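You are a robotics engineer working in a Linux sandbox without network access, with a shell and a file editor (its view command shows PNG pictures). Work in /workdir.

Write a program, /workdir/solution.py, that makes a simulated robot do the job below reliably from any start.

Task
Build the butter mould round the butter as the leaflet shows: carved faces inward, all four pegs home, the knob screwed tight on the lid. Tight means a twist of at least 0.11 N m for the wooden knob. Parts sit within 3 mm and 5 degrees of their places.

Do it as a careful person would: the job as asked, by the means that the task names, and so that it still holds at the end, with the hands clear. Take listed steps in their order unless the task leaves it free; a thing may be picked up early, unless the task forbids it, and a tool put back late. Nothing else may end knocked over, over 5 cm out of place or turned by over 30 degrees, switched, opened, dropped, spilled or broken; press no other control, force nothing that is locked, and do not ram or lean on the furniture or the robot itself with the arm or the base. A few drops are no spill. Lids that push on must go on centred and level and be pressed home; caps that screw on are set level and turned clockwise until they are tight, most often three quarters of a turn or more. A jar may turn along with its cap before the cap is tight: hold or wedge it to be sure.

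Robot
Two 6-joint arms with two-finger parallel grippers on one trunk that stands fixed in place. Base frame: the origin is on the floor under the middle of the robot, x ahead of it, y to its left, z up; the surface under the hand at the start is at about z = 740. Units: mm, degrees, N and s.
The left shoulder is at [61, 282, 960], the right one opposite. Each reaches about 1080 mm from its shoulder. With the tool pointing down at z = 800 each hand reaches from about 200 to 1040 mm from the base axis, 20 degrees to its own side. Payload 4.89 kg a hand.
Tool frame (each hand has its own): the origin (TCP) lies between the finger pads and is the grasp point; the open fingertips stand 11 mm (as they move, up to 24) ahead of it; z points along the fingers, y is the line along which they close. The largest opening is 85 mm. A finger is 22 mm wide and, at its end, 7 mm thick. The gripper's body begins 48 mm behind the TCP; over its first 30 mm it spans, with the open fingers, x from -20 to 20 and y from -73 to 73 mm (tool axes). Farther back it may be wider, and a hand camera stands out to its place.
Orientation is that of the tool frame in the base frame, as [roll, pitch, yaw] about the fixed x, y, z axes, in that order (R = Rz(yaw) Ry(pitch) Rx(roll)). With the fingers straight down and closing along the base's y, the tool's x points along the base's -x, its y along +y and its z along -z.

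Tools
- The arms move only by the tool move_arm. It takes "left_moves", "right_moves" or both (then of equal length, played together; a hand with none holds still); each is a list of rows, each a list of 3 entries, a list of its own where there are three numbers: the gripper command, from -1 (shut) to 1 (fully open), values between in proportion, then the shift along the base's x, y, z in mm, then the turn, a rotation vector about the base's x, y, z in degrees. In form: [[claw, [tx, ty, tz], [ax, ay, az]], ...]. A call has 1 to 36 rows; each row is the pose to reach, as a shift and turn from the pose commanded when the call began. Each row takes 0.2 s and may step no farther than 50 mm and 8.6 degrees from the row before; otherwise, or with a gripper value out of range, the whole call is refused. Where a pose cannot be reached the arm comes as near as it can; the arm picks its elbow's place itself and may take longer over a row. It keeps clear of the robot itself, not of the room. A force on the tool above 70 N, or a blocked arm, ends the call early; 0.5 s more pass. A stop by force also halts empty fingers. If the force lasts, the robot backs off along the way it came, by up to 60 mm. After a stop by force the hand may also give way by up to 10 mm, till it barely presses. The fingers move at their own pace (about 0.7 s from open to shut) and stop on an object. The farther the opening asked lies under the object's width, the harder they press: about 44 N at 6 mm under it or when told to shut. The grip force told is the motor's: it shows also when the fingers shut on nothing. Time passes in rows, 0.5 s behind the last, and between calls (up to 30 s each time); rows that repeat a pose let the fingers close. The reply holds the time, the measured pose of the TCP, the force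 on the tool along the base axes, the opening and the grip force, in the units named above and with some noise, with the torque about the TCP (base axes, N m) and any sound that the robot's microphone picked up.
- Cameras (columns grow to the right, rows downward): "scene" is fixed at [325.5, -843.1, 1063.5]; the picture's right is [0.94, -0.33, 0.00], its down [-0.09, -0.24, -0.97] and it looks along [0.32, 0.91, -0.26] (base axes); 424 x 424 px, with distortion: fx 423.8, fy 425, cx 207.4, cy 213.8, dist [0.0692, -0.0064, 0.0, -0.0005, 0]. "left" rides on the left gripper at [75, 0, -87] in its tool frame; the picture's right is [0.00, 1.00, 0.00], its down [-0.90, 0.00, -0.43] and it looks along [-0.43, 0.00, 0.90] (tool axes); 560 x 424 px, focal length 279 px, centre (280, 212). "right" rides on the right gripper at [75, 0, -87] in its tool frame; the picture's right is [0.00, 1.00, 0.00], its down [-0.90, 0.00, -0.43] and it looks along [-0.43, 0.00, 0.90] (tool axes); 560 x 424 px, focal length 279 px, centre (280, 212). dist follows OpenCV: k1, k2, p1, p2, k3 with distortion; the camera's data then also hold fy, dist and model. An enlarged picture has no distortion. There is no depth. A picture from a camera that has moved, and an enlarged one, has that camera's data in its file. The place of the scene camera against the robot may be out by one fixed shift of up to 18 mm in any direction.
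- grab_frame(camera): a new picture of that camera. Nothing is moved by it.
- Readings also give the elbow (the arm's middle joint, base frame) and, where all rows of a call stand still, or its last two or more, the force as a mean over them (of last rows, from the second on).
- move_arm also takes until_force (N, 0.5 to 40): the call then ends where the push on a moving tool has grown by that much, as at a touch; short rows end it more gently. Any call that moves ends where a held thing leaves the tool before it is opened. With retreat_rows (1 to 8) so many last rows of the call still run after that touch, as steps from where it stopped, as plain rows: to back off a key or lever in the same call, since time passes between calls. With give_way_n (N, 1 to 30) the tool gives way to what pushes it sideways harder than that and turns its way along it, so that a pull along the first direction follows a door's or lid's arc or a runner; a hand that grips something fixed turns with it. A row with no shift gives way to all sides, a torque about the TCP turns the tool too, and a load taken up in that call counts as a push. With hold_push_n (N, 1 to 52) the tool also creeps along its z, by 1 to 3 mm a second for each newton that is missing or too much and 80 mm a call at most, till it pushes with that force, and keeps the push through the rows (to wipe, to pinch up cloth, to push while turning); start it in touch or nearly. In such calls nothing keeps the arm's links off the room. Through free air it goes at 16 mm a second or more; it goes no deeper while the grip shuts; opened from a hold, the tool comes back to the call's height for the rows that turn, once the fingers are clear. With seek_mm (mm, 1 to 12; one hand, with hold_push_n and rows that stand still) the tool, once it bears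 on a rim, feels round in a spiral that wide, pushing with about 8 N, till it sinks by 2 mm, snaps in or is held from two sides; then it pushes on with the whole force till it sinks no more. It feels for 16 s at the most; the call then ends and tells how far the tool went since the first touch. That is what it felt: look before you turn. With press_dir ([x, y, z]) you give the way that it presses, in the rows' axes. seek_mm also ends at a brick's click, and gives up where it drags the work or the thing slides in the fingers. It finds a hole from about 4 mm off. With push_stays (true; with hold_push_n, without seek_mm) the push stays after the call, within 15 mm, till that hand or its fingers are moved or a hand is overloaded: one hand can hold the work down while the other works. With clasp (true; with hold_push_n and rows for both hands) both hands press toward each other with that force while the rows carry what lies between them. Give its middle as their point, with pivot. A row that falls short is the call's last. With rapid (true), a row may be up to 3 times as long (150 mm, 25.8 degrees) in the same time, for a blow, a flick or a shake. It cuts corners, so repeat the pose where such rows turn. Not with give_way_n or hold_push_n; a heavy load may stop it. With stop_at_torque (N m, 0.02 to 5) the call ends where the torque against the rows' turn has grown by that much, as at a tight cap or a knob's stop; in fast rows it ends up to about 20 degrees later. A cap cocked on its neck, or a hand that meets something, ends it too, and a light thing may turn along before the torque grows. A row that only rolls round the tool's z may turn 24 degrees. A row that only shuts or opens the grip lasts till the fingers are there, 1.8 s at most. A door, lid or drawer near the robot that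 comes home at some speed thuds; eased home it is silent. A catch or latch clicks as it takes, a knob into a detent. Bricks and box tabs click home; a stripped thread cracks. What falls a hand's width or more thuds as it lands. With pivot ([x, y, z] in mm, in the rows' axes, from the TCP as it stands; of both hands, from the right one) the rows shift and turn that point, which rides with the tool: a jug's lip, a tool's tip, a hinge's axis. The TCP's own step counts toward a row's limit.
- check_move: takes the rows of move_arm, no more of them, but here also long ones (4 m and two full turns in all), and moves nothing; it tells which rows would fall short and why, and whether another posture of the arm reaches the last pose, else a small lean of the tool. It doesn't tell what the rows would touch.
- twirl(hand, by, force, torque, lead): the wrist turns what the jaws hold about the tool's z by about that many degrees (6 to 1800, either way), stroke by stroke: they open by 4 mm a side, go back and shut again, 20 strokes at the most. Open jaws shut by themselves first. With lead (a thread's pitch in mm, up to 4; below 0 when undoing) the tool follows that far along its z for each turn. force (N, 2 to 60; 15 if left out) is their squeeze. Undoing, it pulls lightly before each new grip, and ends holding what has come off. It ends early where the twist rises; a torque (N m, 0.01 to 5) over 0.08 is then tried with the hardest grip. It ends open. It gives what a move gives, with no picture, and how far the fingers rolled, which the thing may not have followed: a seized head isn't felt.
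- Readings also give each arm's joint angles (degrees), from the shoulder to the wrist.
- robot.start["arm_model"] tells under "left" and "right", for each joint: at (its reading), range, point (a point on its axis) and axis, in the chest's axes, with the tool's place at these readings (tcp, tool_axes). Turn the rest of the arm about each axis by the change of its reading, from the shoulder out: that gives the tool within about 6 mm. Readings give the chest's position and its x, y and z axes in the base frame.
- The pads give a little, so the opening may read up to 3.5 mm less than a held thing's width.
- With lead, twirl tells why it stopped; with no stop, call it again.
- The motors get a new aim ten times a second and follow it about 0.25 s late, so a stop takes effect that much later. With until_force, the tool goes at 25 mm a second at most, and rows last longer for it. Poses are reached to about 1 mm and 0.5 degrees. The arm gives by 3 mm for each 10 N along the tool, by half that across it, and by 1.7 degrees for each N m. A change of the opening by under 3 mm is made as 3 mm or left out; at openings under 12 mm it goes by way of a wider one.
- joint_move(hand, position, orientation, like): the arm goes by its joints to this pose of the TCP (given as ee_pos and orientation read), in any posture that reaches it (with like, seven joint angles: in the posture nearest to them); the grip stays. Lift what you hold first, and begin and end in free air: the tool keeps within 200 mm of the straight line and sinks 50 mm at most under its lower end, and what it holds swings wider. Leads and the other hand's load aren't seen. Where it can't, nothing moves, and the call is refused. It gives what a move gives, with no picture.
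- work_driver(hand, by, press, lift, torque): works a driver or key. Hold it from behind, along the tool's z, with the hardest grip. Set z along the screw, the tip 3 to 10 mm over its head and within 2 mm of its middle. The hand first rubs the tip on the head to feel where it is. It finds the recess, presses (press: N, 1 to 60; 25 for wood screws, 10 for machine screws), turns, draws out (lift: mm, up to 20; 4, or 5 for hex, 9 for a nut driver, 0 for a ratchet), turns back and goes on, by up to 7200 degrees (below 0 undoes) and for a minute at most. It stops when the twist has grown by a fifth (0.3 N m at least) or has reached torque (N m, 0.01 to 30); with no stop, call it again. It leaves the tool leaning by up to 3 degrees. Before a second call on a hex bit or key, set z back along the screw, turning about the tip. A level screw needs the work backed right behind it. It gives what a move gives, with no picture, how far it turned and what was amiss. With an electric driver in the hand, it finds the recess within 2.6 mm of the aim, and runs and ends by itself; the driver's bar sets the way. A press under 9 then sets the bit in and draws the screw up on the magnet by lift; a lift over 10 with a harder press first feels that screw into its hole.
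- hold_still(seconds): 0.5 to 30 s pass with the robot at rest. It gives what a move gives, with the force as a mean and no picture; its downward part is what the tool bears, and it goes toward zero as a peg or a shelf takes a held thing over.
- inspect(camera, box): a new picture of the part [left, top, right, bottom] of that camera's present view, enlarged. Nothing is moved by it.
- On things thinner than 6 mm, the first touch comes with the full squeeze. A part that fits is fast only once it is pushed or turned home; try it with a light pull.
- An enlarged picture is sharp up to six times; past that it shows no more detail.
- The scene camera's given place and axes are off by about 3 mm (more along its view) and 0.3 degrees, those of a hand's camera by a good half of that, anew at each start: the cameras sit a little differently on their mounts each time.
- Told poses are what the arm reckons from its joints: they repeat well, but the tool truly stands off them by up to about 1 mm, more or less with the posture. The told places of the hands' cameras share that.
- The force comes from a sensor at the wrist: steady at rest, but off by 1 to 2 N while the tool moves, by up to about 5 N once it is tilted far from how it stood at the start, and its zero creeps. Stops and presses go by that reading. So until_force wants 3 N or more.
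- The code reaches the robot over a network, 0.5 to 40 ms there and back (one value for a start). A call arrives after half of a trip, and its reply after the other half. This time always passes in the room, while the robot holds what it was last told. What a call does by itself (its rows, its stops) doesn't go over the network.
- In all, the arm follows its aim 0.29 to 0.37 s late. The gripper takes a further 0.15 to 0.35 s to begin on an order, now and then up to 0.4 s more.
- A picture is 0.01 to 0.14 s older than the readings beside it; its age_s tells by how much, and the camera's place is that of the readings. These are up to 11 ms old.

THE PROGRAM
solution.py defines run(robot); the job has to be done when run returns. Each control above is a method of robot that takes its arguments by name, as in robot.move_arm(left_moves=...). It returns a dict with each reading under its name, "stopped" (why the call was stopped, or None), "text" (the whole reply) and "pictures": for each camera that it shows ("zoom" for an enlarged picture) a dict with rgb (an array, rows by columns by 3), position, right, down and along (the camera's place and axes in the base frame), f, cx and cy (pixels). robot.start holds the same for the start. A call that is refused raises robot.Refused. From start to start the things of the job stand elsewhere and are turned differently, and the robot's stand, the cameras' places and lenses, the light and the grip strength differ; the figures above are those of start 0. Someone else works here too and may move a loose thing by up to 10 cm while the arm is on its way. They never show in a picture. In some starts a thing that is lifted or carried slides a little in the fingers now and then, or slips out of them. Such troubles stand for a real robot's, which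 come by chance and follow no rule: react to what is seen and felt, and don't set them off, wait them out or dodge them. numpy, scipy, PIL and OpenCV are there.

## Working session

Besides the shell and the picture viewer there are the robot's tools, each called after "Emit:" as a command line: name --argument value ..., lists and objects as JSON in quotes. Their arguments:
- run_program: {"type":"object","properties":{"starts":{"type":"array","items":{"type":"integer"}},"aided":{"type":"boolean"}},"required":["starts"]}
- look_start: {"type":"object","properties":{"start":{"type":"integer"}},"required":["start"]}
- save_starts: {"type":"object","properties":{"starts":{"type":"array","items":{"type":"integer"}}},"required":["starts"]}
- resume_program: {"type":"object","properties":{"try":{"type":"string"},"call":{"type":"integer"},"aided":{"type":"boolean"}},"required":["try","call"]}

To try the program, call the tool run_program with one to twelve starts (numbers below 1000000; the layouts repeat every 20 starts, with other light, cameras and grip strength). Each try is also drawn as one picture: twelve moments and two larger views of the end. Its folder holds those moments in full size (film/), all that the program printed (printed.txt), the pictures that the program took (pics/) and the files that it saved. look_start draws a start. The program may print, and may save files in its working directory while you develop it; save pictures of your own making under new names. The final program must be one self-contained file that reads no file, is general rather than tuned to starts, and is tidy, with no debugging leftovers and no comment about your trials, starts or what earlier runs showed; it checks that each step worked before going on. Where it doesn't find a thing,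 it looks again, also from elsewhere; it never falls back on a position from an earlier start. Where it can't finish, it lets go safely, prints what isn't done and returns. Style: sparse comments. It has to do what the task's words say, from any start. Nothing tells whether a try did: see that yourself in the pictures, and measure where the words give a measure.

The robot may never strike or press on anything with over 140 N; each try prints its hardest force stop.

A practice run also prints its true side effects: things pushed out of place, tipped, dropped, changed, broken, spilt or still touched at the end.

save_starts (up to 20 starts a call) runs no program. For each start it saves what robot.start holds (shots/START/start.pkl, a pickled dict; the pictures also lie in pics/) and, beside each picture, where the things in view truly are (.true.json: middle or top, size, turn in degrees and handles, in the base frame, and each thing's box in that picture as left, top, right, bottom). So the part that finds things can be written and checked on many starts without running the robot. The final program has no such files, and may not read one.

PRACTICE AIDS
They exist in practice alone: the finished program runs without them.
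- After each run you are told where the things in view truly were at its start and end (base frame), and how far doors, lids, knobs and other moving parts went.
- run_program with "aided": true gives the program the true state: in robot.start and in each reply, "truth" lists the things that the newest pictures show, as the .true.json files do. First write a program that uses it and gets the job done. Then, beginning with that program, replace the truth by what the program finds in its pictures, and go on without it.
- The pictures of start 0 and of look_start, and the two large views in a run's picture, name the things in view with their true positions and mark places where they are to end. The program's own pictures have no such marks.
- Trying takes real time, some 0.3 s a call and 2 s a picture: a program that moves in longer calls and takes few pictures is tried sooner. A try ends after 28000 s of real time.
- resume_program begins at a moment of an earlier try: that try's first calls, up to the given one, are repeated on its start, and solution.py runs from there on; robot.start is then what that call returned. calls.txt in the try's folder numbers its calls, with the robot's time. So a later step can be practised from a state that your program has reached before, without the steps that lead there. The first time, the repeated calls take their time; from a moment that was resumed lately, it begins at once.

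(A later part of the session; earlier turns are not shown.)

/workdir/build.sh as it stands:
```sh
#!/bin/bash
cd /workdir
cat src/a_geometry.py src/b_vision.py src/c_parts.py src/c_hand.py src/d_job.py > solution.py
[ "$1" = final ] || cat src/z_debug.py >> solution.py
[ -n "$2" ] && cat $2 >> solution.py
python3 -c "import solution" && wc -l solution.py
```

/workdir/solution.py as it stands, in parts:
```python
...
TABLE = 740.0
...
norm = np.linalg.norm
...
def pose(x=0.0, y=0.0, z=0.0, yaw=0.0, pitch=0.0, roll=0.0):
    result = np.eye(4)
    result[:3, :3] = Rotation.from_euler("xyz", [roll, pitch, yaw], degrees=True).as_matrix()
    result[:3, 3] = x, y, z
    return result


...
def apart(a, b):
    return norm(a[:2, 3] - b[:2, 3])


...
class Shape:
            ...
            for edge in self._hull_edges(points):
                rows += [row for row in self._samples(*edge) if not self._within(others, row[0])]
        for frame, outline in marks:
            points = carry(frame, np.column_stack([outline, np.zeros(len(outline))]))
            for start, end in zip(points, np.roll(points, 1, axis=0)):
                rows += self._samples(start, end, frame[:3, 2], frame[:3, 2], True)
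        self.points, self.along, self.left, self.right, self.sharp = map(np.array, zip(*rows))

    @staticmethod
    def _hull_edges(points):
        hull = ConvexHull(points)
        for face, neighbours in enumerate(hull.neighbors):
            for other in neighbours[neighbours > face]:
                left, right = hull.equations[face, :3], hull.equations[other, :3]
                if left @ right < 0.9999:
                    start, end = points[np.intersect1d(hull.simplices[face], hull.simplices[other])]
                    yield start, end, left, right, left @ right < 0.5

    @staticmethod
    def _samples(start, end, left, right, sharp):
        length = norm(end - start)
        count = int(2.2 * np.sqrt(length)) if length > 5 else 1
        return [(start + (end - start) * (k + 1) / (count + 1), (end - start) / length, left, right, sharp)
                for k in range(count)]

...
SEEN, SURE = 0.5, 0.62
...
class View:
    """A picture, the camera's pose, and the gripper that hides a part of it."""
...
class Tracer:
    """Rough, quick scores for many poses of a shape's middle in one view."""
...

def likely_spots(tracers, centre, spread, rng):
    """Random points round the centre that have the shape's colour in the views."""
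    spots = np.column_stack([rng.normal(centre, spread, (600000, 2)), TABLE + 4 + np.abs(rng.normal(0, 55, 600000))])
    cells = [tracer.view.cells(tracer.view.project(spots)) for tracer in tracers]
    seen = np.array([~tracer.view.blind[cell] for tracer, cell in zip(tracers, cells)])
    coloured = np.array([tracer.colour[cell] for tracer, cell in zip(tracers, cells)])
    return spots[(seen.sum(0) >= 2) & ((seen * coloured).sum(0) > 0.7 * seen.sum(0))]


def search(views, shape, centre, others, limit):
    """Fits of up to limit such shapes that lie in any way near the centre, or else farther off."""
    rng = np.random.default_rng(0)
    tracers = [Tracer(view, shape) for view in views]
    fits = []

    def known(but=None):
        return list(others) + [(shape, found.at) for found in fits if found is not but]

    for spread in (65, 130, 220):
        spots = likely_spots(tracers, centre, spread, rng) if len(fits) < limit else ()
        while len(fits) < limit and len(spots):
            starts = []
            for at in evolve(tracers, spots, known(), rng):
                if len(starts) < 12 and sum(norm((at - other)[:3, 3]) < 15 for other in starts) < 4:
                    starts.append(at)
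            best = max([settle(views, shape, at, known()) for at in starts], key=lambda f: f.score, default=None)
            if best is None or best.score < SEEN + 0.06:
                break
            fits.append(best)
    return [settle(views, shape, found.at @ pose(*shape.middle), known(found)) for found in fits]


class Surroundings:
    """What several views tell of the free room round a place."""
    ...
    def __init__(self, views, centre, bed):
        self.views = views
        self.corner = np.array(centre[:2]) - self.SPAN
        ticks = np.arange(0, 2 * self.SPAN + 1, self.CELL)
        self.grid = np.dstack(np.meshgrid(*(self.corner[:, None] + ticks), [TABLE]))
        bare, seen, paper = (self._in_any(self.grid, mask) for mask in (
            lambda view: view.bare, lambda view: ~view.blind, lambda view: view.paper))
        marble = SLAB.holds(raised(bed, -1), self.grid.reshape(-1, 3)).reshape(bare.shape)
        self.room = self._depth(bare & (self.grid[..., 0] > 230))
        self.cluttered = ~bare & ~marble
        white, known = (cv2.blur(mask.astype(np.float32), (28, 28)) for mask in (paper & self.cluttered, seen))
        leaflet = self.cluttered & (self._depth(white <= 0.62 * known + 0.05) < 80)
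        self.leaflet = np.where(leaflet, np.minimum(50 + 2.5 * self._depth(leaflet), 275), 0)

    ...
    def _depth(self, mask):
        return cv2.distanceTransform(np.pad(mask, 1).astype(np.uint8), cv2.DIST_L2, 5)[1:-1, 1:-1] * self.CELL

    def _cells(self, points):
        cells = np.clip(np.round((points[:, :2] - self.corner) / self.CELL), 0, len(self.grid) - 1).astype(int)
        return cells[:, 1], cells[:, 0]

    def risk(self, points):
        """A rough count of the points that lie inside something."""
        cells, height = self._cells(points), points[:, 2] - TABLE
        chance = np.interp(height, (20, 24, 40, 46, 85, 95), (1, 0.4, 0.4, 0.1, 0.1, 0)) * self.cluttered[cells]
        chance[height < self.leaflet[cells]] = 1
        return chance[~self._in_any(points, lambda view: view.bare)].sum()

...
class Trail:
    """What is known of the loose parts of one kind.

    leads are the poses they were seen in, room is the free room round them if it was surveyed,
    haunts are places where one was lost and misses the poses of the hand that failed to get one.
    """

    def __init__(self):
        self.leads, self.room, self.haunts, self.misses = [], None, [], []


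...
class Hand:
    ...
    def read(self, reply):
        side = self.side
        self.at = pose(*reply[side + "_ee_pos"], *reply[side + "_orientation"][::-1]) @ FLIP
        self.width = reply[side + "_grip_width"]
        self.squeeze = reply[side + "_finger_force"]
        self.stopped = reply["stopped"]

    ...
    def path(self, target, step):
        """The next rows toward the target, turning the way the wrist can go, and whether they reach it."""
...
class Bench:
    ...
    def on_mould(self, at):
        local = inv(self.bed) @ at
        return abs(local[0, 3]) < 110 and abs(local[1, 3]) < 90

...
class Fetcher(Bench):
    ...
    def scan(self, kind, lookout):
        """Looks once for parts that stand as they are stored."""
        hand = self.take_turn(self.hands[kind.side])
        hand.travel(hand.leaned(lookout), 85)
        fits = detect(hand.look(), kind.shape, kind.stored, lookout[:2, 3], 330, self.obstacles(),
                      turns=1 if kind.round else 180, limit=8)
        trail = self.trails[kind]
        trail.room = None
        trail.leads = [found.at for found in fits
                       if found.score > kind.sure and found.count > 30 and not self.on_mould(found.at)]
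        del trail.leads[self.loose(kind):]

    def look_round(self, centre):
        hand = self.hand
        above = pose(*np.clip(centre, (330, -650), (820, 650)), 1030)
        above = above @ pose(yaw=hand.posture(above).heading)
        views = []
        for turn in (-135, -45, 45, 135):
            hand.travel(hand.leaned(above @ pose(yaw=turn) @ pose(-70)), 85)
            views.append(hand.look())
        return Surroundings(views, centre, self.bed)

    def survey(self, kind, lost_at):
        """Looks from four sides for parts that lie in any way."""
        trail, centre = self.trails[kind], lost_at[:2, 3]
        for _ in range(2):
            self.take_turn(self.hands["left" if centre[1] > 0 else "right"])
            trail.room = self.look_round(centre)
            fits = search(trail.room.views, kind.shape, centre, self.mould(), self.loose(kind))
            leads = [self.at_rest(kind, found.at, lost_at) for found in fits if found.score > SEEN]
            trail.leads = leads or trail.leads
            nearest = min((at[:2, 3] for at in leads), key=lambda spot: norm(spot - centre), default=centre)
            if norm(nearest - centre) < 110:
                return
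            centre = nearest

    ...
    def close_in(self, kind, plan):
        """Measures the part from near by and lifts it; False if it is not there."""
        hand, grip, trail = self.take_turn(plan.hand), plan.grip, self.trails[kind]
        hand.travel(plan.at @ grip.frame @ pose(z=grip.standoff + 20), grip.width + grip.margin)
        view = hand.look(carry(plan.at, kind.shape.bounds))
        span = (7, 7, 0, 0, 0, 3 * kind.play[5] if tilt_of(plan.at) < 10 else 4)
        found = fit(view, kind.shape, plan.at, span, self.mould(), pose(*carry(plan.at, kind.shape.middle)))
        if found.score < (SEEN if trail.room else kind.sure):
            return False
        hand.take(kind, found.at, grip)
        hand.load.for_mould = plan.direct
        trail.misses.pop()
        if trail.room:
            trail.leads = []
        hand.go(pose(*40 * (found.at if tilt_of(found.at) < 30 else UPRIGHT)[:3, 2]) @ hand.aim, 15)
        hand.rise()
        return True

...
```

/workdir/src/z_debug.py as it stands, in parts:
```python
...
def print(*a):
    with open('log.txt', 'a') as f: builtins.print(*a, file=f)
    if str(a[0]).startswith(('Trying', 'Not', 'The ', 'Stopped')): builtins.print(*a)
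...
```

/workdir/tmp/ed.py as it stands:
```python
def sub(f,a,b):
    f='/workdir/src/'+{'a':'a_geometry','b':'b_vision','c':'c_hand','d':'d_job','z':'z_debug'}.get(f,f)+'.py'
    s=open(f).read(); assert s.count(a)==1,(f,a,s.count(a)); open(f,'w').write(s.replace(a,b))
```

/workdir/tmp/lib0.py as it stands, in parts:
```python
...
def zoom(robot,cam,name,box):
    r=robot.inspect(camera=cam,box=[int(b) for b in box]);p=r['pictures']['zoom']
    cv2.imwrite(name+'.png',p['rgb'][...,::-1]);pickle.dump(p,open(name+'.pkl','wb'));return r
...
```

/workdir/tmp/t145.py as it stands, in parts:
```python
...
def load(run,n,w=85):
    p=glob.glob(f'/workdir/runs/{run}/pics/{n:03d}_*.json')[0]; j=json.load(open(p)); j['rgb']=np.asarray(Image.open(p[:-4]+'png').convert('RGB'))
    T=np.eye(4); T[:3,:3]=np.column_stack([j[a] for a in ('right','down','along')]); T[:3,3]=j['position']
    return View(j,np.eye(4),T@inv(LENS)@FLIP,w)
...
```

Emit:
resume_program --try "046_start145" --call 400

```text
start 145: the program ran to its end; ended at 861 s after 13 calls; force stops 0; side effects: none; picture: runs/047_start145/film.png
truly, at the start (base frame, mm): marble bed middle [707.0, 112.0, 756.0], turned -12.0 degrees; end board middle [532.0, -132.0, 785.0], turned -12.0 degrees; carved side middle [728.0, 417.0, 785.0], turned -86.0 degrees; end board middle [587.0, -143.0, 785.0], turned -12.0 degrees; carved side middle [784.0, 421.0, 785.0], turned -86.0 degrees; locking peg middle [788.0, -85.0, 785.0], turned -96.0 degrees; locking peg middle [782.0, -133.0, 785.0], turned -96.0 degrees; locking peg middle [777.0, -180.0, 785.0], turned -96.0 degrees; locking peg middle [772.0, -228.0, 785.0], turned -96.0 degrees; cold butter middle [628.0, 381.0, 771.0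], turned -88.0 degrees; mould lid middle [681.0, -313.0, 757.0], turned 0.0 degrees; wooden knob middle [553.0, -255.0, 759.0], turned -122.0 degrees; short draining stand middle [559.0, -137.0, 750.0], turned -102.0 degrees; blue dish middle [628.0, 381.0, 746.0], turned -88.0 degrees; peg block middle [780.0, -156.0, 760.0], turned -96.0 degrees; long draining stand middle [756.0, 419.0, 750.0], turned -86.0 degrees
truly, at the end (base frame, mm): marble bed middle [707.0, 112.0, 756.0], turned -12.0 degrees; end board middle [774.0, 97.0, 800.0], turned -12.0 degrees; carved side middle [715.0, 147.0, 800.0], turned -12.0 degrees; end board middle [641.0, 125.0, 800.0], turned -12.0 degrees; carved side middle [700.0, 75.0, 800.0], turned 168.0 degrees; locking peg middle [651.0, 175.0, 819.0], turned 167.0 degrees; locking peg middle [782.0, -133.0, 785.0], turned -96.0 degrees; locking peg middle [764.0, 48.0, 819.0], turned 168.0 degrees; locking peg middle [784.0, 147.0, 819.0], turned 168.0 degrees; cold butter middle [707.0, 111.0, 800.0], turned 168.0 degrees; mould lid middle [681.0, -313.0, 757.0], turned 0.0 degrees; wooden knob middle [553.0, -255.0, 759.0], turned -122.0 degrees; short draining stand middle [559.0, -137.0, 750.0], turned -102.0 degrees; blue dish middle [628.0, 381.0, 746.0], turned -88.0 degrees
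move_arm {} [-36.7 -93.6  -0.1] [-0.1 -0.5 89.6] t: 841.4 | ee_pos: [267.8, -415.1, 1029.9] | orientation: [179.9, 0.4, -162.8] | joint angles: [-39.3, -51.4, 0.0, 134.6, 83.3, 89.6, -56.5] | right hand out of reach, approached as far as the arm can: row 12 (row 12: the arm would meet the robot's body; short by 6.0 mm and 6.0 degrees) | right joints allow a turn about the tool's z of: [230.0, -120.0]
move_arm {} [-2.4 -5.8  0.1] [-0.2  0.3  5.4] t: 842.2 | ee_pos: [267.3, -416.0, 1030.1] | orientation: [-179.7, 0.0, -161.9] | joint angles: [-38.9, -51.2, 0.0, 134.6, 83.5, 90.2, -57.0] | right hand out of reach, approached as far as the arm can: row 1 (row 1: the arm would meet the robot's body; short by 5.0 mm and 4.0 degrees) | right joints allow a turn about the tool's z of: [230.0, -110.0]
move_arm {} [-1.9 -4.9 -0.1] [0.3 0.1 4.5] t: 843.0 | ee_pos: [266.9, -416.9, 1030.0] | orientation: [-179.7, 0.0, -160.8] | joint angles: [-39.2, -51.4, 0.0, 134.6, 83.4, 90.2, -58.4] | right hand out of reach, approached as far as the arm can: row 1 (row 1: the arm would meet the robot's body; short by 4.0 mm and 4.0 degrees) | right joints allow a turn about the tool's z of: [230.0, -110.0]
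(330, -394) 45 the right arm cannot reach its place
ok (330, -394) -45
ok (400, -394) 45
ok (400, -394) -45
```

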